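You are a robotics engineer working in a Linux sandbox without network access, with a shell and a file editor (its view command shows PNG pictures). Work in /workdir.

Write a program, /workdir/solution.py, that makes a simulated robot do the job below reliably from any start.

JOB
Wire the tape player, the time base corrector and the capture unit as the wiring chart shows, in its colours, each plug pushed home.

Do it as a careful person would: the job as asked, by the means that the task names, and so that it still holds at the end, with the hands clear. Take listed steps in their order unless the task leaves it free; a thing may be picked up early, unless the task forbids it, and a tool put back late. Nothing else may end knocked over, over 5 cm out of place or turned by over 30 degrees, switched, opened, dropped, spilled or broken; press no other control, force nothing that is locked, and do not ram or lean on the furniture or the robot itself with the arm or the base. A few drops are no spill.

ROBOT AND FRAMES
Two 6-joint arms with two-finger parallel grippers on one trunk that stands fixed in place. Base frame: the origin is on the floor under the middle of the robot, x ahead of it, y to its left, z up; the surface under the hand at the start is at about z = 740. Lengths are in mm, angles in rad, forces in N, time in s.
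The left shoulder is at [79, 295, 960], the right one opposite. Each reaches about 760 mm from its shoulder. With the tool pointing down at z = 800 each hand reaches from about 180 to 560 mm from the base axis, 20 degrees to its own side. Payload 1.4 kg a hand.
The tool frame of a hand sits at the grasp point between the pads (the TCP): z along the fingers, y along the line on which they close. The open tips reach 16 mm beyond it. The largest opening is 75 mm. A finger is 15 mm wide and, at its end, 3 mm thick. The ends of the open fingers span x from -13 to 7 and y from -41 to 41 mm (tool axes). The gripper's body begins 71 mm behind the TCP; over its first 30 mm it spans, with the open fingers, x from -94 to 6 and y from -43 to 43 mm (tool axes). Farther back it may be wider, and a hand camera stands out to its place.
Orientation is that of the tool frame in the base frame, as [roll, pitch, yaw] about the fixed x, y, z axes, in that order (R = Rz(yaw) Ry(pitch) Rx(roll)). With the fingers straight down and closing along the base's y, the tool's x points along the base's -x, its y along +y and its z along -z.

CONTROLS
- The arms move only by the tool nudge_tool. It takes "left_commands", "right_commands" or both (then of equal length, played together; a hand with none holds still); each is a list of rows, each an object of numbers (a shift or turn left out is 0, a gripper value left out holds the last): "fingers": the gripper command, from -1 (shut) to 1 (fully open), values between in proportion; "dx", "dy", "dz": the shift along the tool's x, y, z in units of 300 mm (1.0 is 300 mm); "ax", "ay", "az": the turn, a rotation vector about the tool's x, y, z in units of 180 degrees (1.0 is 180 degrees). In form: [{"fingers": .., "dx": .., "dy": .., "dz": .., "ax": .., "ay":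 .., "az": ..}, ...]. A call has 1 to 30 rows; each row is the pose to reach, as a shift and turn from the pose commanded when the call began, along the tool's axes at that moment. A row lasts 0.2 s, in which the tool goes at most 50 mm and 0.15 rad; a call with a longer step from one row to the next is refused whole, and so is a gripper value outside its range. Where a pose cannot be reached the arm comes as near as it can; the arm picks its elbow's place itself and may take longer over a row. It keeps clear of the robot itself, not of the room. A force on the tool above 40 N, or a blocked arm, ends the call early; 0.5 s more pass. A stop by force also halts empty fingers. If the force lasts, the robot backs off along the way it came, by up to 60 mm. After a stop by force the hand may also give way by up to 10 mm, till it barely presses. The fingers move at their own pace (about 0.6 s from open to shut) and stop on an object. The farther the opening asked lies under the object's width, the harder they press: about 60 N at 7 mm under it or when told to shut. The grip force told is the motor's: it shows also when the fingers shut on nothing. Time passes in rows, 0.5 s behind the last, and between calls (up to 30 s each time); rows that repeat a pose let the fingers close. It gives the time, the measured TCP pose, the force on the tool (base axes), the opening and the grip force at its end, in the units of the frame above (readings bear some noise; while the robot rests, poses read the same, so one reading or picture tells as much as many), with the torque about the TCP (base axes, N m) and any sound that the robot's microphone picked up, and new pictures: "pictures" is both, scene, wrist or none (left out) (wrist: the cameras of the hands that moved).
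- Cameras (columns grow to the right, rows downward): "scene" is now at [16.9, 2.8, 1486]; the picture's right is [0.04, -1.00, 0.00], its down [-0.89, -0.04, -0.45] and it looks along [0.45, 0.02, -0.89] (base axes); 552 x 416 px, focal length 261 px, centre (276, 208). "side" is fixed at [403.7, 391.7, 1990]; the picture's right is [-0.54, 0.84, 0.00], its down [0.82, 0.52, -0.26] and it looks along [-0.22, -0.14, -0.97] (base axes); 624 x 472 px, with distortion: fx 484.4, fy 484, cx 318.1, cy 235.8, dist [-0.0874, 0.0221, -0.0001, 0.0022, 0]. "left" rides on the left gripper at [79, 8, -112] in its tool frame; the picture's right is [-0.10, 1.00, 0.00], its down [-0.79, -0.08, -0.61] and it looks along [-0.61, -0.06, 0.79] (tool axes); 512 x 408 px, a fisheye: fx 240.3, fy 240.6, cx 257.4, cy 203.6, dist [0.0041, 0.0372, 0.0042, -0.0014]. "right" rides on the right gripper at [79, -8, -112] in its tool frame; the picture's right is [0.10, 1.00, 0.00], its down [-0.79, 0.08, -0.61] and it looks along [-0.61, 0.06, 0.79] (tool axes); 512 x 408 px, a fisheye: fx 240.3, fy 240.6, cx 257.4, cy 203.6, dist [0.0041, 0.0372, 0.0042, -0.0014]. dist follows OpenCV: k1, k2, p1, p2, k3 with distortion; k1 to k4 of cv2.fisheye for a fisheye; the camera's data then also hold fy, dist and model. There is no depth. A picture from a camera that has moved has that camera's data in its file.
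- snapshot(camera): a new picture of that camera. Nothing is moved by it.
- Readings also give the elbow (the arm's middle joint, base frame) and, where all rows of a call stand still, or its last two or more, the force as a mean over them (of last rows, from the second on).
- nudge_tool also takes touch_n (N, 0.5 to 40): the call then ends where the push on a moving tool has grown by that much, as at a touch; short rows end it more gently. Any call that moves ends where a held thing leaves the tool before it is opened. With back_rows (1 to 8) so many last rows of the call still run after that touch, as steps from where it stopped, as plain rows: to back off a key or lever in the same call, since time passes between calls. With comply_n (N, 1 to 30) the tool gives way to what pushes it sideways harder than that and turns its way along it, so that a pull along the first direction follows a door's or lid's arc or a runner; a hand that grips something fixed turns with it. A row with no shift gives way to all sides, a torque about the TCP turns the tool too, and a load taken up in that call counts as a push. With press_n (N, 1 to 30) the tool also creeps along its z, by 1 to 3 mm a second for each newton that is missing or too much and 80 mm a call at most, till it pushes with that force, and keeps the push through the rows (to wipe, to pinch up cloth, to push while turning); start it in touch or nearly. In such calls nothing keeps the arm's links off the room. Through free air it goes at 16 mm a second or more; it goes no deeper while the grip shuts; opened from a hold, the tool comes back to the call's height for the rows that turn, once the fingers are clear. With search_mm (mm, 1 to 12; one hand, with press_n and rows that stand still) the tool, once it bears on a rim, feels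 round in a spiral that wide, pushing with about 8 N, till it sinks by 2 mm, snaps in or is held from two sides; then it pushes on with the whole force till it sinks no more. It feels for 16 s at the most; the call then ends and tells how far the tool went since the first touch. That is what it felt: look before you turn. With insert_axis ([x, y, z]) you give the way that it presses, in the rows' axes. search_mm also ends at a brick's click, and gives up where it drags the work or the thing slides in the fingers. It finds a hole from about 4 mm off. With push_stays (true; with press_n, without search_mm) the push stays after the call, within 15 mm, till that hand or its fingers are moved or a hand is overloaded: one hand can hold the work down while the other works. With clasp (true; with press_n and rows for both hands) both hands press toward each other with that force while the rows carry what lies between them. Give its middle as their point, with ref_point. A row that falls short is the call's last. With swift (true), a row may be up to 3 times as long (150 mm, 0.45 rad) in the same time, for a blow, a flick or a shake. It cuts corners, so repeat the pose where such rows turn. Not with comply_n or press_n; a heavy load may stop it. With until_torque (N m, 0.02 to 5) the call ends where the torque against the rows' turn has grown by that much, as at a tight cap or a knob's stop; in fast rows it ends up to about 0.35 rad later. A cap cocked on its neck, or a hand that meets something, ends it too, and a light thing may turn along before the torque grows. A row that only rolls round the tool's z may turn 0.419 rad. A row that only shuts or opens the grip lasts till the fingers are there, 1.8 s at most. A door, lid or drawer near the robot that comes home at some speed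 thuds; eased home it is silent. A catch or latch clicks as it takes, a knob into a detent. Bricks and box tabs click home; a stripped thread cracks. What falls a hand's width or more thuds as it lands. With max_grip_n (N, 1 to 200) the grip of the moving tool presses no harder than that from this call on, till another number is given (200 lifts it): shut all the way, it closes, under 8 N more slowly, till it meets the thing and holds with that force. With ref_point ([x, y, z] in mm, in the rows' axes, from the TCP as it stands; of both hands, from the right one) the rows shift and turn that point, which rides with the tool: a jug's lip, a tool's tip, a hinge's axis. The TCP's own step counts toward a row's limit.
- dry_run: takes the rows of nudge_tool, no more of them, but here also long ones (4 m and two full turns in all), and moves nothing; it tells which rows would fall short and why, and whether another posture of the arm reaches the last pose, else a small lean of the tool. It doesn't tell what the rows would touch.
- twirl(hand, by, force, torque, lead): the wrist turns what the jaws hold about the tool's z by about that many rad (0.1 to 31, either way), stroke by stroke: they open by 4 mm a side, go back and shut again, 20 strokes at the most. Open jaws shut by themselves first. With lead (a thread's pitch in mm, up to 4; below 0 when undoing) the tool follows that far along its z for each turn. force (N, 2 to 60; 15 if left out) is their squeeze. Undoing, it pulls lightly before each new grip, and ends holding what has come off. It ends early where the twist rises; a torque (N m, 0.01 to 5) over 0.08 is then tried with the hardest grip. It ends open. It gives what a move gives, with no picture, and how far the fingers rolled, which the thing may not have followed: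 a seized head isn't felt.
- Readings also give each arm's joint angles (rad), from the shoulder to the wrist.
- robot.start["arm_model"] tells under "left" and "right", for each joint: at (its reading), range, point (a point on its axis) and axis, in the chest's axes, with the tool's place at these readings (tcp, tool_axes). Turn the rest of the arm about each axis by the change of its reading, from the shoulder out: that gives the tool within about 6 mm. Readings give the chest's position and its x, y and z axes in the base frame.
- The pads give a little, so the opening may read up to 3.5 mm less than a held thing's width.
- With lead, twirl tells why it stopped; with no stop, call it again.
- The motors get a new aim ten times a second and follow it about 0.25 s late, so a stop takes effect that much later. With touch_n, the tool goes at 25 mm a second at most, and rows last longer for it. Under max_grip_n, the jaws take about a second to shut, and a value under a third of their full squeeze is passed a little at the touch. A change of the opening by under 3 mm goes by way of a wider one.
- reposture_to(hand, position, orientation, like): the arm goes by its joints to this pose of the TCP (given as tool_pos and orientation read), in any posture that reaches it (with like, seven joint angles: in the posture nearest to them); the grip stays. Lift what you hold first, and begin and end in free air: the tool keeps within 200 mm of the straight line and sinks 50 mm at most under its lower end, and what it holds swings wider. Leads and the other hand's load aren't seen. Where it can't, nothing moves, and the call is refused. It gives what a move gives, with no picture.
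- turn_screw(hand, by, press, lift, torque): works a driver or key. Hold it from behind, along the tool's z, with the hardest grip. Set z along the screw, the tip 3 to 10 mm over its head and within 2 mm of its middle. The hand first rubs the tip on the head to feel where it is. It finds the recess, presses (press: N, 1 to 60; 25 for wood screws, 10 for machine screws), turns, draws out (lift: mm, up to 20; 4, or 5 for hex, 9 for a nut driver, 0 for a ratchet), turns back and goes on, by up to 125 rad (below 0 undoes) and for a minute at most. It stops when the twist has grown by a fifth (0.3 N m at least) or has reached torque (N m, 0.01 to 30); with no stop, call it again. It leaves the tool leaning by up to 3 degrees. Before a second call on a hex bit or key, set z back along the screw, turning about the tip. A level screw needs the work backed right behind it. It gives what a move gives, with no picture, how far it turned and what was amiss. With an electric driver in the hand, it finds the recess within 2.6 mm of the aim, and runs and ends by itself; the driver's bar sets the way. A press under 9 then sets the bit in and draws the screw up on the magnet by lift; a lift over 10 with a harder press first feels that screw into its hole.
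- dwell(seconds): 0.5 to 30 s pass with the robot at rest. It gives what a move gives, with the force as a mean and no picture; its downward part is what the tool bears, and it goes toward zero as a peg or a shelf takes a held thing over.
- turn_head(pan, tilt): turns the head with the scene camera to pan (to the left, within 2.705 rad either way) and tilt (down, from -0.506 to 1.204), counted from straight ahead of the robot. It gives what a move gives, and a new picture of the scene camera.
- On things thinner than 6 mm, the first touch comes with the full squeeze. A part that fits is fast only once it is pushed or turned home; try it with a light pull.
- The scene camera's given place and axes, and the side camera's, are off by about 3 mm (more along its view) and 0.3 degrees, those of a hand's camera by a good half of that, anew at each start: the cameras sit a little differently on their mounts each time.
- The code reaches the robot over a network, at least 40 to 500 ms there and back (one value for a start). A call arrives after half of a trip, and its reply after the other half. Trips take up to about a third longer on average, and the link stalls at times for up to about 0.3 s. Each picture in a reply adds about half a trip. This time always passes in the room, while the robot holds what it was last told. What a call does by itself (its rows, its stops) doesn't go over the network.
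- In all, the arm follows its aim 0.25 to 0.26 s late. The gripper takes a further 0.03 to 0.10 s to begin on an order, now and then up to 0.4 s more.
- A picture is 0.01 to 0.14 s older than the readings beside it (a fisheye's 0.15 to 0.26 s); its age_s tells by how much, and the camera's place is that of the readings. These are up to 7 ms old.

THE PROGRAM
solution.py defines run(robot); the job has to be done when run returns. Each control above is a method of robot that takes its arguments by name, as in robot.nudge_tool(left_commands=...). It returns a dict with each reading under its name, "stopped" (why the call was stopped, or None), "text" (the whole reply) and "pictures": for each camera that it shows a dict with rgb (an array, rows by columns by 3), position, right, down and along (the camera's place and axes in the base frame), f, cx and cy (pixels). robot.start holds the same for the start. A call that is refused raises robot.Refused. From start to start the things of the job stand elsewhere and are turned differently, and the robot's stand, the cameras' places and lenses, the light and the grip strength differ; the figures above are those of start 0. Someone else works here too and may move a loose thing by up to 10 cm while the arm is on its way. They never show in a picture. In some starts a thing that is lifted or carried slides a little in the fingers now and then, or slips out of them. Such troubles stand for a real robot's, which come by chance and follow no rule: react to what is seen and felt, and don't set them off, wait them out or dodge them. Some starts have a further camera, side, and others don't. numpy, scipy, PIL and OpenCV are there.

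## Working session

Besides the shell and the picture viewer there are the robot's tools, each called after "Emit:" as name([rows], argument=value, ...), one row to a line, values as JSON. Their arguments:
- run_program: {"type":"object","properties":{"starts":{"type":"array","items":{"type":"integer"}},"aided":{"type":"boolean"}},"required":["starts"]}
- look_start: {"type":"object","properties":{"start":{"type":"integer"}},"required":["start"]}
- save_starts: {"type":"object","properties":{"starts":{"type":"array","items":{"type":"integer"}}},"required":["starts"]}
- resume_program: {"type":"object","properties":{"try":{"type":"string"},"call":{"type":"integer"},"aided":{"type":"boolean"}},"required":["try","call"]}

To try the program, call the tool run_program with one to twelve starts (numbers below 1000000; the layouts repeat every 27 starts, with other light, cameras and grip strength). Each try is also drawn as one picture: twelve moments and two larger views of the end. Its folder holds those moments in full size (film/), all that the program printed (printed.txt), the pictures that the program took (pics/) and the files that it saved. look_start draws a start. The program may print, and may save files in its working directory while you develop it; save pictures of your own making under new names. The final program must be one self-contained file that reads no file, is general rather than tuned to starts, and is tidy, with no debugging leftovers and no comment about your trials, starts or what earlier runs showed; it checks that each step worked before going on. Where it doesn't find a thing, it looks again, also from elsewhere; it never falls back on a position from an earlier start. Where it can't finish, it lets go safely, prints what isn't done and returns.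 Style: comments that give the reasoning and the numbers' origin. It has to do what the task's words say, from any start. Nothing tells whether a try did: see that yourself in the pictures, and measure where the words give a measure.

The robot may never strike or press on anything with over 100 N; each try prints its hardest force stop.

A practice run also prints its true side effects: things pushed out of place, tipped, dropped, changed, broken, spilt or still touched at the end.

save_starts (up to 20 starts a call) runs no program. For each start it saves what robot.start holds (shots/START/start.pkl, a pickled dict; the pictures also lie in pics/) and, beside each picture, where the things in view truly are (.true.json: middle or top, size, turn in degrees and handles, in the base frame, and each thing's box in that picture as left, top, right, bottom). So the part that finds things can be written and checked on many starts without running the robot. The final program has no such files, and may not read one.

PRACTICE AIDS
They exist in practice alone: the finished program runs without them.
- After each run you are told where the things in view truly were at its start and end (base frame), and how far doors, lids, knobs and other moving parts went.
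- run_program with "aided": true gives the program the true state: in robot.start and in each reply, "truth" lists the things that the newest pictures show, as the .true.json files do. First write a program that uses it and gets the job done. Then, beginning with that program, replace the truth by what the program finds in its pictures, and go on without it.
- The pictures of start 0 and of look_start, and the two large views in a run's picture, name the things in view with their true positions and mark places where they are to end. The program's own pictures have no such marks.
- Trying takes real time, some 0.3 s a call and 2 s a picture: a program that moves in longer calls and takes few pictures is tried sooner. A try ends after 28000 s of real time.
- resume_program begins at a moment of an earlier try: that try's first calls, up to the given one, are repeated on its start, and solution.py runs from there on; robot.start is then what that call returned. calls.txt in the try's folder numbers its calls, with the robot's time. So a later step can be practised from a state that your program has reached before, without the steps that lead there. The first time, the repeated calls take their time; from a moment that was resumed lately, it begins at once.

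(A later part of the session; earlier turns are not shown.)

```bash
cd /workdir; ls; ls dev dev/parts; wc -l dev/parts/*
```

```text
dev
pics
runs
shots
solution.py
start0
dev:
a1.py
a10.py
a11.py
a2.py
a3.py
a4.py
a5.py
a6.py
a7.py
a8.py
a9.py
ba0.pkl
ba0.py
ba1.pkl
ba1.py
ba2.pkl
ba2.py
base0.py
build.py
c1.py
devlog.py
em.py
em2.py
ex.py
g1.py
g2.py
k1.py
k2.py
lag.py
lib0.py
p1.py
p2.pkl
p2.py
parts
parts016
pg.py
picks016.pkl
r1.py
r2.py
r3.py
r4.py
rows.pkl
s.sh
sc.py
sheet.py
sol.py
t.sh
t1.py
t2.py
t3.py
u.py
v
vis0.py
vw.py
x1.py
x2.py
x3.py
x4.py
x5.py
x6.py
x7.py
x8.py
xbase.py
xgrab.py

dev/parts:
10_arm.py
20_view.py
30_row.py
40_plug.py
45_room.py
50_rig.py
60_hands.py
70_job.py
  169 dev/parts/10_arm.py
   87 dev/parts/20_view.py
  235 dev/parts/30_row.py
  227 dev/parts/40_plug.py
  171 dev/parts/45_room.py
  176 dev/parts/50_rig.py
  307 dev/parts/60_hands.py
  239 dev/parts/70_job.py
 1611 total
```

```bash
cd /workdir/dev/parts; cat 10_arm* 20_view*
```

```text
from collections import namedtuple
from itertools import product

import cv2
import numpy as np
from scipy.spatial.transform import Rotation
from scipy.special import expit

UP = np.array([0.0, 0.0, 1.0])
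TABLE_Z = 740.0
SIDES = {"left": 1, "right": -1}


# ---------------------------------------------------------------- small geometry

def rot(vector):
    return cv2.Rodrigues(np.asarray(vector, float))[0]


def rotvec(matrix):
    return Rotation.from_matrix(matrix).as_rotvec()


def unit(v):
    return v / (np.linalg.norm(v, axis=-1, keepdims=True) + 1e-12)


def wrap(angle):
    return (angle + np.pi) % (2 * np.pi) - np.pi


def direction(heading, pitch=0.0):
    """Unit vector(s) with this compass heading, rising by pitch."""
    heading, pitch = np.broadcast_arrays(heading, pitch)
    return np.stack([np.cos(heading) * np.cos(pitch), np.sin(heading) * np.cos(pitch), np.sin(pitch)], -1)


def heading_of(v):
    return float(np.arctan2(v[1], v[0]))


def hand_axes(heading, tilt, lean=0.0):
    """Tool axes for a hand whose camera looks along heading.

    tilt swings the fingertips forward from straight down; lean then rolls the
    hand about the heading (positive: the wrist goes to the right).
    """
    c, s = np.cos(tilt), np.sin(tilt)
    return rot([0, 0, heading]) @ rot([lean, 0, 0]) @ np.array([[-c, 0, s], [0, 1, 0], [-s, 0, -c]])


def stance_of(axes):
    """The inverse of hand_axes()."""
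    heading, lean, pitch = Rotation.from_matrix(axes * [-1, 1, -1]).as_euler("ZXY")
    return np.array([heading, -pitch, lean])


# ---------------------------------------------------------------- one arm

JOINTS = [0, 1, 3, 4, 5, 6]  # the third of the seven listed joints is fixed
# How far a joint trails its command (friction), and how far its link trails the
# motor (gear play), both measured on this type of arm.
FRICTION = np.radians([0.32, 1.25, 0.88, 1.1, 0.95, 0.72])
STIFFNESS = np.array([80.0, 80, 80, 10, 10, 10])  # N m/rad, measured by pressing on a panel
STRETCHED = 0.7  # under this angle the elbow is nearly straight, and small errors grow large
PLAY = np.radians([0.19, 0.08, 0.02, 0.03, 0.16, 0.08])
# What the calibration learns of an arm, and the usual size of each: encoder
# offsets, a part of them that drifts with the posture, shift and tilt of the
# arm's base, and shift of the camera on its mount.
OFFSET, DRIFT, SHIFT, TILT, MOUNT = slice(0, 6), slice(6, 12), slice(12, 15), slice(15, 18), slice(18, 21)
ARM_SPREAD = np.r_[0.02, 0.008, 0.008, 0.05, 0.03, 0.045, [0.002] * 6, [15] * 3, [0.012] * 3, [1.5] * 3]


class Arm:
    """Kinematics of one arm: as its motors read it, and as it really stands."""

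    def __init__(self, start, side):
        model = start["arm_model"][side]
        chest, origin = np.array(start["chest axes"]).T, np.array(start["chest position"])
        self.side, self.sign = side, SIDES[side]
        self.zero = np.array(model["at"])[JOINTS]
        self.limits = np.array(model["range"])[JOINTS]
        self.limits[2, 0] = STRETCHED - 0.25
        self.points = np.array(model["point"])[JOINTS] @ chest.T + origin
        self.axes = unit(np.array(model["axis"])[JOINTS] @ chest.T)
        self.tcp = chest @ model["tcp"] + origin
        self.tool = Rotation.from_matrix(chest @ np.array(model["tool_axes"]).T).as_matrix()
        self.base = self.points[0]
        self.cal = np.zeros(len(ARM_SPREAD))
        self.lag = FRICTION.copy()
        self.sense = np.zeros(6)  # which way each joint went last
        self.travel = 0.0  # joint travel since the last calibration picture
        self.q = self.zero.copy()
        self.read(start)
        self.aim = self.q.copy()  # the joint angles last commanded

    def read(self, reply):
        side = self.side
        self.read_p = np.array(reply[side + "_tool_pos"])
        self.read_R = Rotation.from_euler("xyz", reply[side + "_orientation"]).as_matrix()
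        # The tool's pose is given more finely than the joint angles.
        q, _ = self.ik(self.read_p, self.read_R, np.array(reply[side + "_joint angles"])[JOINTS], margin=-0.1)
        self.travel += np.abs(q - self.q).max()
        self.q = q
        self.force = np.array(reply[side + "_contact_force"])
        self.width = reply[side + "_gripper_width"]

    def chain(self, q):
        """Tool position and axes, and each joint's axis and point, at joint angles q."""
        R, t = np.eye(3), np.zeros(3)
        axes, points = np.empty((6, 3)), np.empty((6, 3))
        for j in range(6):
            axes[j], points[j] = R @ self.axes[j], R @ self.points[j] + t
            R = R @ rot(self.axes[j] * (q[j] - self.zero[j]))
            t = points[j] - R @ self.points[j]
        return R @ self.tcp + t, R @ self.tool, axes, points

    def ik(self, p, R, q, margin=0.0, shift=0.0):
        """Damped least squares within the joint limits; gives the angles and the miss in mm."""
        low, high = self.limits[:, 0] + margin + shift, self.limits[:, 1] - margin + shift
        reach = 200.0  # mm that count as much as a radian
        for _ in range(40):
            at, axes_at, axes, points = self.chain(q)
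            error = np.r_[(p - at) / reach, cv2.Rodrigues(R @ axes_at.T)[0].ravel()]
            jac = np.vstack([np.cross(axes, at - points).T / reach, axes.T])
            step = np.linalg.solve(jac.T @ jac + 1e-3 * np.eye(6), jac.T @ error)
            last, q = q, np.clip(q + step * min(1.0, 0.4 / (np.abs(step).max() + 1e-12)), low, high)
            if np.abs(q - last).max() < 5e-5:
                break
        return q, reach * float(np.linalg.norm(error))

    def bias(self):
        return self.cal[OFFSET] + self.cal[DRIFT] - PLAY * self.sense

    def real_chain(self, q):
        p, R, axes, points = self.chain(q + self.bias())
        tilt, foot = rot(self.cal[TILT]), self.base + self.cal[SHIFT]
        return foot + tilt @ (p - self.base), tilt @ R, axes @ tilt.T, foot + (points - self.base) @ tilt.T

    def pose(self, q=None):
        """Where the tool really is, by the calibration."""
        return self.real_chain(self.q if q is None else q)[:2]

    def solve(self, p, R, q=None, margin=0.04):
        """Motor angles that really put the tool at this pose, and the miss in mm."""
        tilt, bias = rot(self.cal[TILT]), self.bias()
        p = self.base + tilt.T @ (p - self.base - self.cal[SHIFT])
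        q, miss = self.ik(p, tilt.T @ R, (self.q if q is None else q) + bias, margin, bias)
        return q - bias, miss

    def reaches(self, p, R, margin):
        """Whether the tool can take this pose with every joint margin (rad) inside its range."""
        bearing = heading_of(p - self.base)
        twist = wrap(stance_of(R)[0] - bearing)
        if abs(twist) > self.limits[5, 1] + 0.6:
            return False
        seed = np.array([-self.sign * bearing, 0.5, 2.0, 0.7, 1.57, self.sign * np.clip(twist, -2, 2)])
        q, miss = self.solve(p, R, seed, margin)
        return miss < 1 and q[2] > STRETCHED + margin

    def sensitivity(self, point, q=None):
        """Turn (3 rows) and shift (3 rows) of a point on the hand per calibration value."""
        _, R, axes, points = self.real_chain(self.q if q is None else q)
        jac = np.zeros((6, len(self.cal)))
        jac[:, OFFSET] = jac[:, DRIFT] = np.vstack([axes.T, np.cross(axes, point - points).T])
        jac[3:, SHIFT] = np.eye(3)
        jac[:, TILT] = np.vstack([np.eye(3), np.cross(np.eye(3), point - points[0]).T])
        jac[3:, MOUNT] = R
        return jac


# ---------------------------------------------------------------- a hand camera's picture

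class View:
    """A fisheye picture with the camera's calibrated pose."""

    def __init__(self, picture, arm):
        self.rgb, self.arm, self.width = picture["rgb"], arm, arm.width
        self.focal = np.array([picture["f"], picture.get("fy", picture["f"])])
        self.centre = np.array([picture["cx"], picture["cy"]])
        self.dist = picture["dist"]
        axes = Rotation.from_matrix(np.array([picture[k] for k in ("right", "down", "along")]).T).as_matrix()
        self.axes_in_tool = arm.read_R.T @ axes
        self.place_in_tool = arm.read_R.T @ (picture["position"] - arm.read_p)
        self.place()
        self.free = self.outside_hand()
        self.smooth = np.dstack([cv2.GaussianBlur(self.rgb.astype(np.float32), (0, 0), 0.6), self.free])

    def place(self):
        """Takes the camera's pose from the arm, which must not have moved since the picture."""
        self.tcp, self.tool = self.arm.pose()
        self.R = self.tool @ self.axes_in_tool
        self.eye = self.tcp + self.tool @ (self.place_in_tool + self.arm.cal[MOUNT])

    def project(self, local):
        r = np.hypot(local[..., 0], local[..., 1]) + 1e-9
        angle = np.arctan2(r, local[..., 2])
        k, a2 = self.dist, angle * angle
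        radius = angle * (1 + a2 * (k[0] + a2 * (k[1] + a2 * (k[2] + a2 * k[3]))))
        return self.centre + self.focal * local[..., :2] * (radius / r)[..., None]

    def pixels(self, points):
        return self.project((np.asarray(points, float) - self.eye) @ self.R)

    def rays(self, pixels):
        xy = (np.asarray(pixels, float) - self.centre) / self.focal
        radius = np.linalg.norm(xy, axis=-1, keepdims=True) + 1e-9
        angle, k = radius, self.dist
        for _ in range(12):
            a2 = angle * angle
            angle = radius / (1 + a2 * (k[0] + a2 * (k[1] + a2 * (k[2] + a2 * k[3]))))
        return np.concatenate([xy / radius * np.sin(angle), np.cos(angle)], -1) @ self.R.T

    def at_height(self, pixels, z):
        rays = self.rays(pixels)
        return self.eye + rays * (z - self.eye[2]) / np.minimum(rays[..., 2:], -1e-3)

    def sample(self, image, points):
        """Values of a picture-sized image at a two-dimensional array of world points."""
        uv = self.pixels(points).astype(np.float32)
        return cv2.remap(image, uv[..., 0], uv[..., 1], cv2.INTER_LINEAR)

    def outside_hand(self):
        """1 where the picture shows the room: inside the lens's circle and beside the gripper."""
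        free = np.zeros(self.rgb.shape[:2], np.uint8)
        cv2.circle(free, tuple(int(c) for c in self.centre), int(1.12 * self.focal[0]), 1, -1)
        w = self.width / 2
        # Outlines (y, z) on the fingers' back plane, x = 5, with 2 mm to spare.
        finger = [(w - 1, 23), (w + 6, 23), (w + 8, -5), (w + 18, -28), (w + 28, -50), (w + 28, -75),
                  (0, -75), (0, -57), (0.45 * w - 2, -57), (0.7 * w - 2, -15)]
        body = [(0, -66), (46, -66), (46, -90), (26, -95), (26, -125), (0, -125)]
        for outline in (finger, body):
            for sign in (-1, 1):
                points = np.array([(5, sign * y, z) for y, z in outline]) @ self.tool.T + self.tcp
                cv2.fillPoly(free, [self.pixels(points).round().astype(np.int32)], 0)
        return free.astype(np.float32)

    def patch(self, plug, margin):
        """The pixels on a plug and within margin (mm) of it: rays, colours and a model of the ground; or None."""
        mask = np.zeros(self.rgb.shape[:2], np.uint8)
        ring = np.linspace(0, 2 * np.pi, 12, endpoint=False)[:, None]
        side = unit(np.cross(plug.axis, UP))
        ring = np.cos(ring) * side + np.sin(ring) * np.cross(plug.axis, side)
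        for _, a, b, radius in plug.parts()[1:]:
            ends = plug.at(np.array([max(a - margin, BOOT_END - 1), b + margin]))
            outline = self.pixels((ends[:, None] + ring * (radius + margin)).reshape(-1, 3))
            cv2.fillConvexPoly(mask, cv2.convexHull(outline.round().astype(np.int32)), 1)
        rows, cols = np.nonzero(mask * self.free)
        if len(rows) < 60:
            return None
        pixels = np.c_[cols, rows]
        rgb = self.rgb[rows, cols].astype(float)
        rgb /= np.median(rgb) + 10
        rgb -= 0.6 * rgb.mean(1, keepdims=True)  # shadows change the brightness more than the hue
        ground = np.c_[np.ones(len(rows)), (pixels - pixels.mean(0)) / 50].T
        return self, self.rays(pixels), rgb, ground
```

```bash
cd /workdir/dev/parts; cat 40_plug* 45_room*
```

```text
# ---------------------------------------------------------------- plugs

# Measured in close pictures, in mm along a plug from the joint of boot and body.
BODY_RADIUS, BODY_END, COLLAR_END, BOOT_END = 7.0, 23.0, 28.0, -10.3
PINS = {"white": (29.0, 3.1), "red": (29.0, 3.1), "yellow": (9.5, 2.8)}  # length and radius
LYING_Z = TABLE_Z + BODY_RADIUS
# Colours relative to the grey table's.
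PLUG_RGB = {"white": (1.4, 1.38, 1.33), "red": (1.1, 0.42, 0.36), "yellow": (1.3, 1.08, 0.45)}
BOOT_RGB, METAL_RGB = (0.3, 0.3, 0.3), (0.8, 0.78, 0.75)
# Template scores: a plug in plain view gets 0.8 to 0.95; crossing cables and socket rings get up to 0.76.
SURE, DOUBTFUL = 0.77, 0.68


class Plug:
    """A plug's colour, the place of its joint, and its axis toward the pin."""

    def __init__(self, colour, joint, axis, score=0.0):
        self.colour, self.joint, self.axis, self.score = colour, np.array(joint, float), unit(np.array(axis)), score
        self.length = COLLAR_END + PINS[colour][0]

    def at(self, along):
        return self.joint + np.multiply.outer(along, self.axis)

    @property
    def middle(self):
        return self.at(BODY_END / 2)

    @property
    def tip(self):
        return self.at(self.length)

    @property
    def heading(self):
        return heading_of(self.axis)

    @property
    def pitch(self):
        return float(np.arcsin(self.axis[2]))

    def moved(self, shift, turn):
        """A copy shifted, and turned about its body's middle."""
        axis = rot(turn) @ self.axis
        return Plug(self.colour, self.middle + shift - axis * BODY_END / 2, axis, self.score)

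    def relative_to(self, p, R):
        """The same plug in the axes of a tool at this pose."""
        return Plug(self.colour, (self.joint - p) @ R, self.axis @ R)

    def carried_to(self, p, R):
        """The inverse of relative_to()."""
        return Plug(self.colour, p + R @ self.joint, R @ self.axis)

    def parts(self):
        """Cylinders from the cable to the tip: material, from, to, radius. The body's back is a disc of its own."""
        pin = PINS[self.colour][1]
        return [(0, BOOT_END - 6, BOOT_END, 2.0), (1, BOOT_END, -5, 3.15), (1, -5, 0, 3.85), (2, 0, 0, BODY_RADIUS),
                (3, 0, BODY_END, BODY_RADIUS), (4, BODY_END, COLLAR_END, 6.6),
                (5, COLLAR_END, self.length - 2.5, pin), (5, self.length - 2.5, self.length - 0.7, 0.7 * pin)]

    def cover(self, eye, rays, blur):
        """For each ray, how much it shows of each material, and its offset from the axis."""
        cos = rays @ self.axis
        sin = np.sqrt(np.maximum(1 - cos ** 2, 1e-4))
        start = eye - self.joint
        across = rays @ np.cross(start, self.axis) / sin
        reach = (cos * (start @ self.axis) - rays @ start) / sin ** 2
        along = start @ self.axis + reach * cos
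        soft = 0.6 * blur * np.clip(reach, 50, 900)
        shown = np.zeros((6, len(rays)))
        for material, a, b, radius in self.parts()[::1 if start @ self.axis > 0 else -1]:  # far to near
            # A slanting ray runs some way along the axis while it is inside the cylinder.
            run = np.sqrt(np.maximum(radius ** 2 - across ** 2, 0)) * np.abs(cos) / sin
            inside = (expit((radius - np.abs(across)) / soft) * expit((along + run - a) * sin / soft)
                      * expit((b - along + run) * sin / soft))
            shown *= 1 - inside
            shown[material] += inside
        return shown, across

    def __repr__(self):  #DEV
        return f"<{self.colour} {self.joint.round(1)} h{np.degrees(self.heading):.1f} p{np.degrees(np.arcsin(self.axis[2])):.1f} s{self.score:.2f}>"  #DEV


def plug_template(colour):
    """Sample points (along, across, toward the camera) and the colours expected there."""
    body, table = PLUG_RGB[colour], (0.95, 0.95, 0.95)
    groups = [((-7, -5.5, -4, -2.5), (-1.5, -0.5, 0.5, 1.5), 3, BOOT_RGB),
              ((3, 7, 12, 17, 21), (-4, -1.5, 1.5, 4), 6, body),
              ((-17, -15, -13), (0,), 2, np.add(body, table) / 2),
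              ((26, 28, 31, 34), (-1, 1), 3, METAL_RGB),
              ((-8, -5), (-9, 9), 0, table),
              ((3, 9, 15, 21, 27), (-10.5, 10.5), 0, table),
              ((34, 38), (-6.5, 6.5), 0, table)]
    points = [(a, w, lift) for along, across, lift, _ in groups for a in along for w in across]
    colours = [rgb for along, across, _, rgb in groups for _ in range(len(along) * len(across))]
    return np.array(points, float), np.array(colours)


def template_scores(view, joints, axes):
    """How well each colour of plug fits at each pose: correlation of the sampled colours, by colour."""
    points, _ = plug_template("red")
    across = unit(np.cross(axes, view.eye - joints))
    world = joints[:, None] + points @ np.stack([axes, across, np.cross(across, axes)], 1)
    samples = np.concatenate([view.sample(view.smooth, part) for part in np.array_split(world, len(world) // 9999 + 1)])
    free = samples[..., 3]
    table = np.median(samples[:, points[:, 2] == 0, :3], axis=1, keepdims=True) + 5
    seen = samples[..., :3] / table

    def features(rgb):
        # Brightness is soft-clipped, so that one very dark or bright sample cannot carry the score.
        grey = rgb.mean(-1, keepdims=True)
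        light = np.tanh(2 * (grey - 1))
        return np.concatenate([0.6 * (light - light.mean(-2, keepdims=True)), rgb - grey], -1).reshape(*rgb.shape[:-2], -1)

    seen, scores = features(seen), {}
    size = np.linalg.norm(seen, axis=1)
    for colour in PLUG_RGB:
        wanted = features(plug_template(colour)[1])
        # Faint patterns count less; so does a plug that the fingers hide.
        scores[colour] = seen @ unit(wanted) / np.hypot(size, 0.15 * np.linalg.norm(wanted)) * (free.mean(1) > 0.8)
    return scores


def find_plugs(view, where, height=LYING_Z):
    """Plugs that lie at this height, best first. where(points) tells the places that count."""
    grey = view.smooth[..., :3].mean(2)
    found = []
    for size in (1.0, 2.5):  # a boot is 5 to 15 pixels wide
        spot = cv2.GaussianBlur(grey, (0, 0), size) / (cv2.GaussianBlur(grey, (0, 0), 3 * size) + 5)
        dark = (spot < 0.88) & (spot == cv2.erode(spot, np.ones((5, 5)))) & (view.free > 0)
        found.append(np.argwhere(dark)[:, ::-1])
    boots = view.at_height(np.concatenate(found), height + 2) - 2 * UP
    boots = boots[where(boots) & (np.linalg.norm(boots - view.eye, axis=1) < 520)]
    if not len(boots):
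        return []
    headings = direction(np.radians(np.arange(0, 360, 10)))
    axes = np.tile(headings, (len(boots), 1))
    joints = np.repeat(boots, len(headings), 0) + 4.5 * axes
    rough = [Plug(colour, joints[i], axes[i], scores[i]) for colour, scores in template_scores(view, joints, axes).items()
             for i in np.nonzero(scores > 0.42)[0]]
    steps = np.array(np.meshgrid([-2.5, -1.2, 0, 1.2, 2.5], [-2, -1, 0, 1, 2], [-0.1, -0.05, 0, 0.05, 0.1])).reshape(3, -1)
    plugs = []
    for plug in distinct(rough, 6)[:30]:
        axes = direction(plug.heading + steps[2])
        joints = plug.middle + (steps[0, :, None] - BODY_END / 2) * axes + steps[1, :, None] * np.cross(UP, axes)
        plugs += [Plug(colour, joints[scores.argmax()], axes[scores.argmax()], scores.max())
                  for colour, scores in template_scores(view, joints, axes).items()]
    return [plug for plug in distinct(plugs, 12) if plug.score > 0.55]


def distinct(plugs, gap):
    """The best of each group of plugs that claim the same place."""
    kept = []
    for plug in sorted(plugs, key=lambda p: -p.score):
        if all(min(np.linalg.norm(plug.middle - other.middle), np.linalg.norm(plug.at(-5) - other.at(-5)) + 3) > gap
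               for other in kept):
            kept.append(plug)
    return kept


def misfit(plug, patch, blur):
    """Renders a plug into a patch of a picture, and gives what that leaves unexplained.

    The colours of the parts and of the ground are fitted, so the light doesn't matter.
    """
    view, rays, rgb, ground = patch
    shown, across = plug.cover(view.eye, rays, blur / view.focal[0])
    side = np.clip(across / BODY_RADIUS, -1, 1)
    plastic = shown[0] + 0.72 * shown[2] + shown[3]  # the back is in shade
    shading = [shown[0], shown[2], shown[3] * side, shown[3] * side ** 2, shown[4] * side]
    basis = np.vstack([plastic, shown[[1, 4, 5]], (1 - shown.sum(0)) * ground, shading]).T
    ridge = np.diag([1e-3] * (basis.shape[1] - 5) + [0.1 * len(rays)] * 2 + [0.01 * len(rays)] * 3)
    colours = np.linalg.solve(basis.T @ basis + ridge, basis.T @ rgb)
    return np.vstack([np.sqrt(ridge) @ colours, basis @ colours - rgb]).ravel() / 0.25


def fit_plug(view, plug, free_shifts, free_turns):
    """Refines a plug in a picture. free_shifts and free_turns are the ways it may move, each as long as its expected error."""
    shifts, turns = np.reshape(free_shifts, (-1, 3)), np.reshape(free_turns, (-1, 3))

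    def posed(x):
        return plug.moved(x[:len(shifts)] @ shifts, x[len(shifts):] @ turns)

    x = np.zeros(len(shifts) + len(turns))
    for blur, margin in ((2.0, 5), (1.0, 3), (0.8, 3)):
        patch = view.patch(posed(x), margin)
        for _ in range(4 if patch else 0):
            miss, *nudged = [np.r_[y, misfit(posed(y), patch, blur)] for y in [x, *(x + 0.01 * np.eye(len(x)))]]
            jac = (np.array(nudged) - miss).T / 0.01
            x = x - np.linalg.solve(jac.T @ jac, jac.T @ miss)
    return posed(x)


def fit_lying(view, plug):
    return fit_plug(view, plug, [[3, 0, 0], [0, 3, 0]], [0.1 * UP])


def fit_pitch(view, plug):
    """A lying plug with its pitch, as seen from behind and above. Its stiff cable tips it by up to 12 degrees."""
    def pitched(pitch, lift=0.0):
        return Plug(plug.colour, plug.joint + lift * across_sight, direction(plug.heading, pitch), plug.score)

    across_sight = unit(np.cross(np.cross(plug.axis, UP), plug.joint - view.eye))
    patch = view.patch(pitched(0.25), 5)
    trials = [pitched(*trial) for trial in product(np.radians(np.arange(-14, 23, 2)), (-2, -1, 0, 1, 2))]
    best = min(trials, key=lambda trial: np.linalg.norm(misfit(trial, patch, 1.0))) if patch else plug
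    # Nose down, it rests on its collar.
    height = LYING_Z + COLLAR_END * max(-best.axis[2], 0)
    return fit_lying(view, best.moved(view.at_height(view.pixels(best.joint), height) - best.joint, 0 * UP))


def triangulate(high, low, plug):
    """Refines a lying plug by a second picture from lower down. Also gives how far (mm) the two disagree."""
    first = plug
    for _ in range(2):
        fits = [fit_lying(view, plug) for view in (high, low)]
        # Each fit slides along its line of sight if the assumed height changes.
        slopes = [(fit.middle - view.eye) / (fit.middle[2] - view.eye[2]) for fit, view in zip(fits, (high, low))]
        closing, gap = slopes[0] - slopes[1], fits[1].middle - fits[0].middle
        rise = closing @ gap / (closing @ closing)
        plug = fits[1].moved(rise * slopes[1], wrap(fits[0].heading - fits[1].heading) * UP)
    # The two lines of sight fix the height to some 2 mm, and so does the table that the plug lies
    # on; hence a mean of both, unless the plug clearly rests on something higher.
    shift, side = first.middle - plug.middle, unit(np.cross(plug.axis, UP))
    share = min(0.6, 3.5 / (abs(shift[2]) + 1e-6))
    return plug.moved(share * (shift - (shift @ side) * side), 0 * UP), np.linalg.norm(gap - rise * closing)


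# ---------------------------------------------------------------- room for the hand

PLATE_X, PLATE_Z = 162.0, 860.0  # front and top of the plate that carries the arms, as dry_run reports them
CHART = (-900, -125, -400, 185, 1005)  # the chart stands left of the row; a box as in clearance(), with 20 mm to spare
TABLE_FRONT, TABLE_RIGHT = 255.0, 730.0  # the table's edges: in front of the row, and along it


def hand_outline(opening, held=None):
    """Points on the hand, and on the plug in it, in tool axes."""
    h = opening / 2
    # Cross-sections (z, from x, to x, half width) of gripper, camera and wrist, from the pictures.
    solids = [[(-101, -94, 30, 45), (-71, -94, 6, 45), (-50, -68, 6, min(h + 25, 45)), (-23, -40, 6, h + 14),
               (-5, -27, 6, h + 6), (16, -13, 7, h + 3)],
              [(-135, 60, 100, 22), (-106, 60, 100, 22)],
              [(-260, -85, 5, 45), (-101, -85, 5, 45)]]
    points = [] if held is None else list(held.at(np.linspace(BOOT_END, held.length, 5)))
    for sections in map(np.array, solids):
        for z in np.linspace(sections[0, 0], sections[-1, 0], 11):
            x0, x1, half = (np.interp(z, sections[:, 0], column) for column in sections.T[1:])
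            points += product(np.linspace(x0, x1, 5), (-half, 0, half), [z])
    return np.array(points)


def clearance(row, p, R, outline):
    """Least distance (mm) of the outline from the robot's plate, the chart, the units and the plugs in them."""
    points = p + outline @ R.T
    s, out, z = row.local(points)
    boxes = [CHART] + [(s0, s1, -UNIT_DEPTH, 0, TABLE_Z + height) for s0, s1, height, _, _ in UNITS]
    boxes += [(SOCKET_S[i] - 8, SOCKET_S[i] + 8, 0, 55, SOCKET_Z + 8) for i in row.plugged]
    gaps = [np.max([s0 - s, s - s1, back - out, out - front, z - top], 0) for s0, s1, back, front, top in boxes]
    return min(np.min(gaps), np.maximum(points[:, 0] - PLATE_X, z - PLATE_Z).min())


def on_open_table(row, points):
    """Which of these places are table that a loose plug can lie on."""
    s, out, _ = row.local(points)
    beside = (s < UNITS[0][0] - 8) | (s > UNITS[-1][1] + 8)
    return (((out > 4) | beside & (out > -UNIT_DEPTH)) & (out < TABLE_FRONT + 15) & (s < TABLE_RIGHT)
            & ((s > CHART[1] - 15) | (out > CHART[3] - 15)) & (s > CHART[1] - 120) & (points[..., 0] > PLATE_X))


class Clutter:
    """A map of where a picture shows cables or plugs on the table."""

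    STEP, CORNER = 2.0, np.array([200.0, -400.0])

    def __init__(self, view):
        y, x = np.meshgrid(np.arange(400) * self.STEP + self.CORNER[1], np.arange(200) * self.STEP + self.CORNER[0])
        places = np.stack([x, y, np.full_like(x, TABLE_Z + 2)], -1)
        top = view.sample(view.rgb, places)
        contrast = np.abs(np.log((top + 10.0) / (cv2.medianBlur(top, 21) + 10.0))).max(2)
        self.map = np.where(view.sample(view.free, places) > 0.9, np.clip(contrast / 0.1 - 0.8, 0, 1), 0.12)

    def around(self, plug):
        """How much of the table is covered where the plug would lie and the fingers would land."""
        along, across = np.meshgrid(np.arange(-14, plug.length, 2.0), np.arange(-22, 23, 2.0))
        places = plug.at(along) + across[..., None] * np.cross(UP, plug.axis)
        i, j = np.clip((places[..., :2] - self.CORNER) / self.STEP, 0, np.array(self.map.shape) - 1).astype(int).T
        return self.map[i, j].mean()


# ---------------------------------------------------------------- choosing a grasp

# A plug is put in with the fingers this far from upright. Steeper, and the gripper's
# front would meet the panel; flatter, and the camera would come near the table.
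PLUG_TILT = np.radians(35)
OPENING = 28.0
# Places along a plug (mm) for the pads. Only held at the body's rear can it be plugged in, for
# the collar must stand out beyond the fingertips. The others serve where something is in the way.
REAR, MIDDLE, FRONT, BOOT, PIN = 7.5, 11.5, 22.0, -12.0, 44.0


class Grasp(namedtuple("Grasp", "arm turn tilt lean along")):
    """A way to take a plug: the hand's heading less the plug's, its tilt and lean, and the place held."""

    @property
    def settled(self):
        """The grasp once the pads have turned the plug parallel to them and the hand is upright again."""
        return self._replace(turn=round(self.turn / np.pi) * np.pi, lean=0.0)

    def pose(self, plug, opening=OPENING):
        """The tool's pose with the pads on the plug and a fingertip at the level of its underside."""
        R = hand_axes(plug.heading + self.turn, self.tilt, self.lean)
        drop = 5.5 * abs(R[2, 0]) + (opening / 2 + 3) * abs(R[2, 1])  # of the lowest corner, below the tip's middle
        return plug.at(self.along) - R @ [1, 0, 16 - (BODY_RADIUS - 0.5 - drop) / -R[2, 2]], R


class Planner:
    """Chooses how to take a plug, and where to put it down if no hand can plug it in from there.

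    The last joint turns only 118 degrees either way, and the long leads cross from one
    arm's reach to the other's; so many plugs have to be laid down once on their way.
    """

    def __init__(self, rig):
        self.row, self.arms = rig.row, list(rig.arms.values())
        self.outline = hand_outline(OPENING)

    def allows(self, grasp, plug, room=6.0, margin=0.1):
        """Whether the hand can come down on the plug with this much room (mm) and joint margin (rad)."""
        p, R = grasp.pose(plug)
        return (all(clearance(self.row, p + rise * UP, R, self.outline) > room for rise in (0, 40, 80))
                and grasp.arm.reaches(p, R, margin) and grasp.arm.reaches(p + 90 * UP, R, 0.0))

    def leans(self, socket):
        """For each arm that reaches the socket, the least lean with which it does; the best arm first."""
        found = {}
        place = self.row.point(SOCKET_S[socket])
        for lean, arm in product(np.radians([0, 12, 24]), sorted(self.arms, key=lambda a: -a.sign * place[1])):
            R = hand_axes(self.row.heading, PLUG_TILT, -arm.sign * lean)
            if arm not in found and all(arm.reaches(place + 11 * UP - out * self.row.inward, R, 0.15) for out in (15, 90)):
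                found[arm] = -arm.sign * lean
        return found

    def direct(self, plug, arms, turns=(0, -6, 6, -12, 12)):
        """A grasp after which one of these arms can put the plug in, or None."""
        grasps = (Grasp(arm, turn, PLUG_TILT, 0.0, REAR) for turn in np.radians(turns) for arm in arms)
        return next((grasp for grasp in grasps if self.allows(grasp, plug)), None)

    def any_grasps(self, plug, along, room):
        """The ways to take the plug at this place along it, the plainest first."""
        grasps = []
        for lean, turn in ((0, 0), (0, -12), (0, 12), (0, -25), (0, 25), *product((10, -10, 18, -18), (0, -20, 20))):
            for tilt, flip, arm in product((15, -8, 35), (0, 180), self.arms):
                grasp = Grasp(arm, *np.radians([flip + turn, tilt, lean]), along)
                if all(other.settled != grasp.settled for other in grasps) and self.allows(grasp, plug, room):
                    grasps.append(grasp)
        return grasps

    def resting_place(self, colour, grasps, socket, clutter, within):
        """One of the grasps, and a free place where it can lay the plug for a direct grasp; or None.

        within(place) tells whether the lead reaches that far.
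        """
        goal, arms, spots = self.row.point(SOCKET_S[socket], 130), list(self.leans(socket)), []
        headings = np.radians([0, -25, 25, -45, 45, -65, 65])
        for out, y, heading in product((65, 85, 105, 130, 160), np.arange(-240, 241, 20), headings):
            joint = self.row.point(self.row.local([0, y, 0])[0], out, LYING_Z)
            spot = Plug(colour, joint, direction(self.row.heading + heading))
            if self.row.local(spot.tip)[1] > 25 and within(joint):
                spots.append((12 * clutter.around(spot) + np.linalg.norm(joint - goal) / 300 + 0.3 * abs(heading), spot))
        second_best = None
        for _, spot in sorted(spots, key=lambda s: s[0]):
            # It may come to rest a little turned, or pulled back by its cable.
            likely = [spot.moved(-8 * self.row.inward, turn * UP) for turn in (-0.2, 0.2)]
            good = all(self.direct(plug, arms, (0,)) for plug in likely)
            if good or second_best is None:
                grasp = next((grasp for grasp in grasps if self.allows(grasp.settled, spot)), None)
                if grasp and good:
                    return grasp, spot
                second_best = second_best or grasp and (grasp, spot)
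        return second_best

    def plan(self, plug, socket, clutter, within, failures):
        """A grasp and the place to lay the plug down (None: plug it in); or None if it can't be taken.

        After failures at this plug, such as a cable lying across it, other places along it are tried.
        """
        grasp = self.direct(plug, list(self.leans(socket))) if failures < 1 else None
        if grasp:
            return grasp, None
        places = [MIDDLE, BOOT, PIN if plug.length > PIN else FRONT]
        places = np.roll(places, -failures)
        for room, along in product((6.0, -2.0, -9.0), places):  # the hand's outline is drawn some 5 mm too large
            grasps = self.any_grasps(plug, along, room)
            plan = grasps and self.resting_place(plug.colour, grasps, socket, clutter, within)
            if plan:
                return plan
        return None
```

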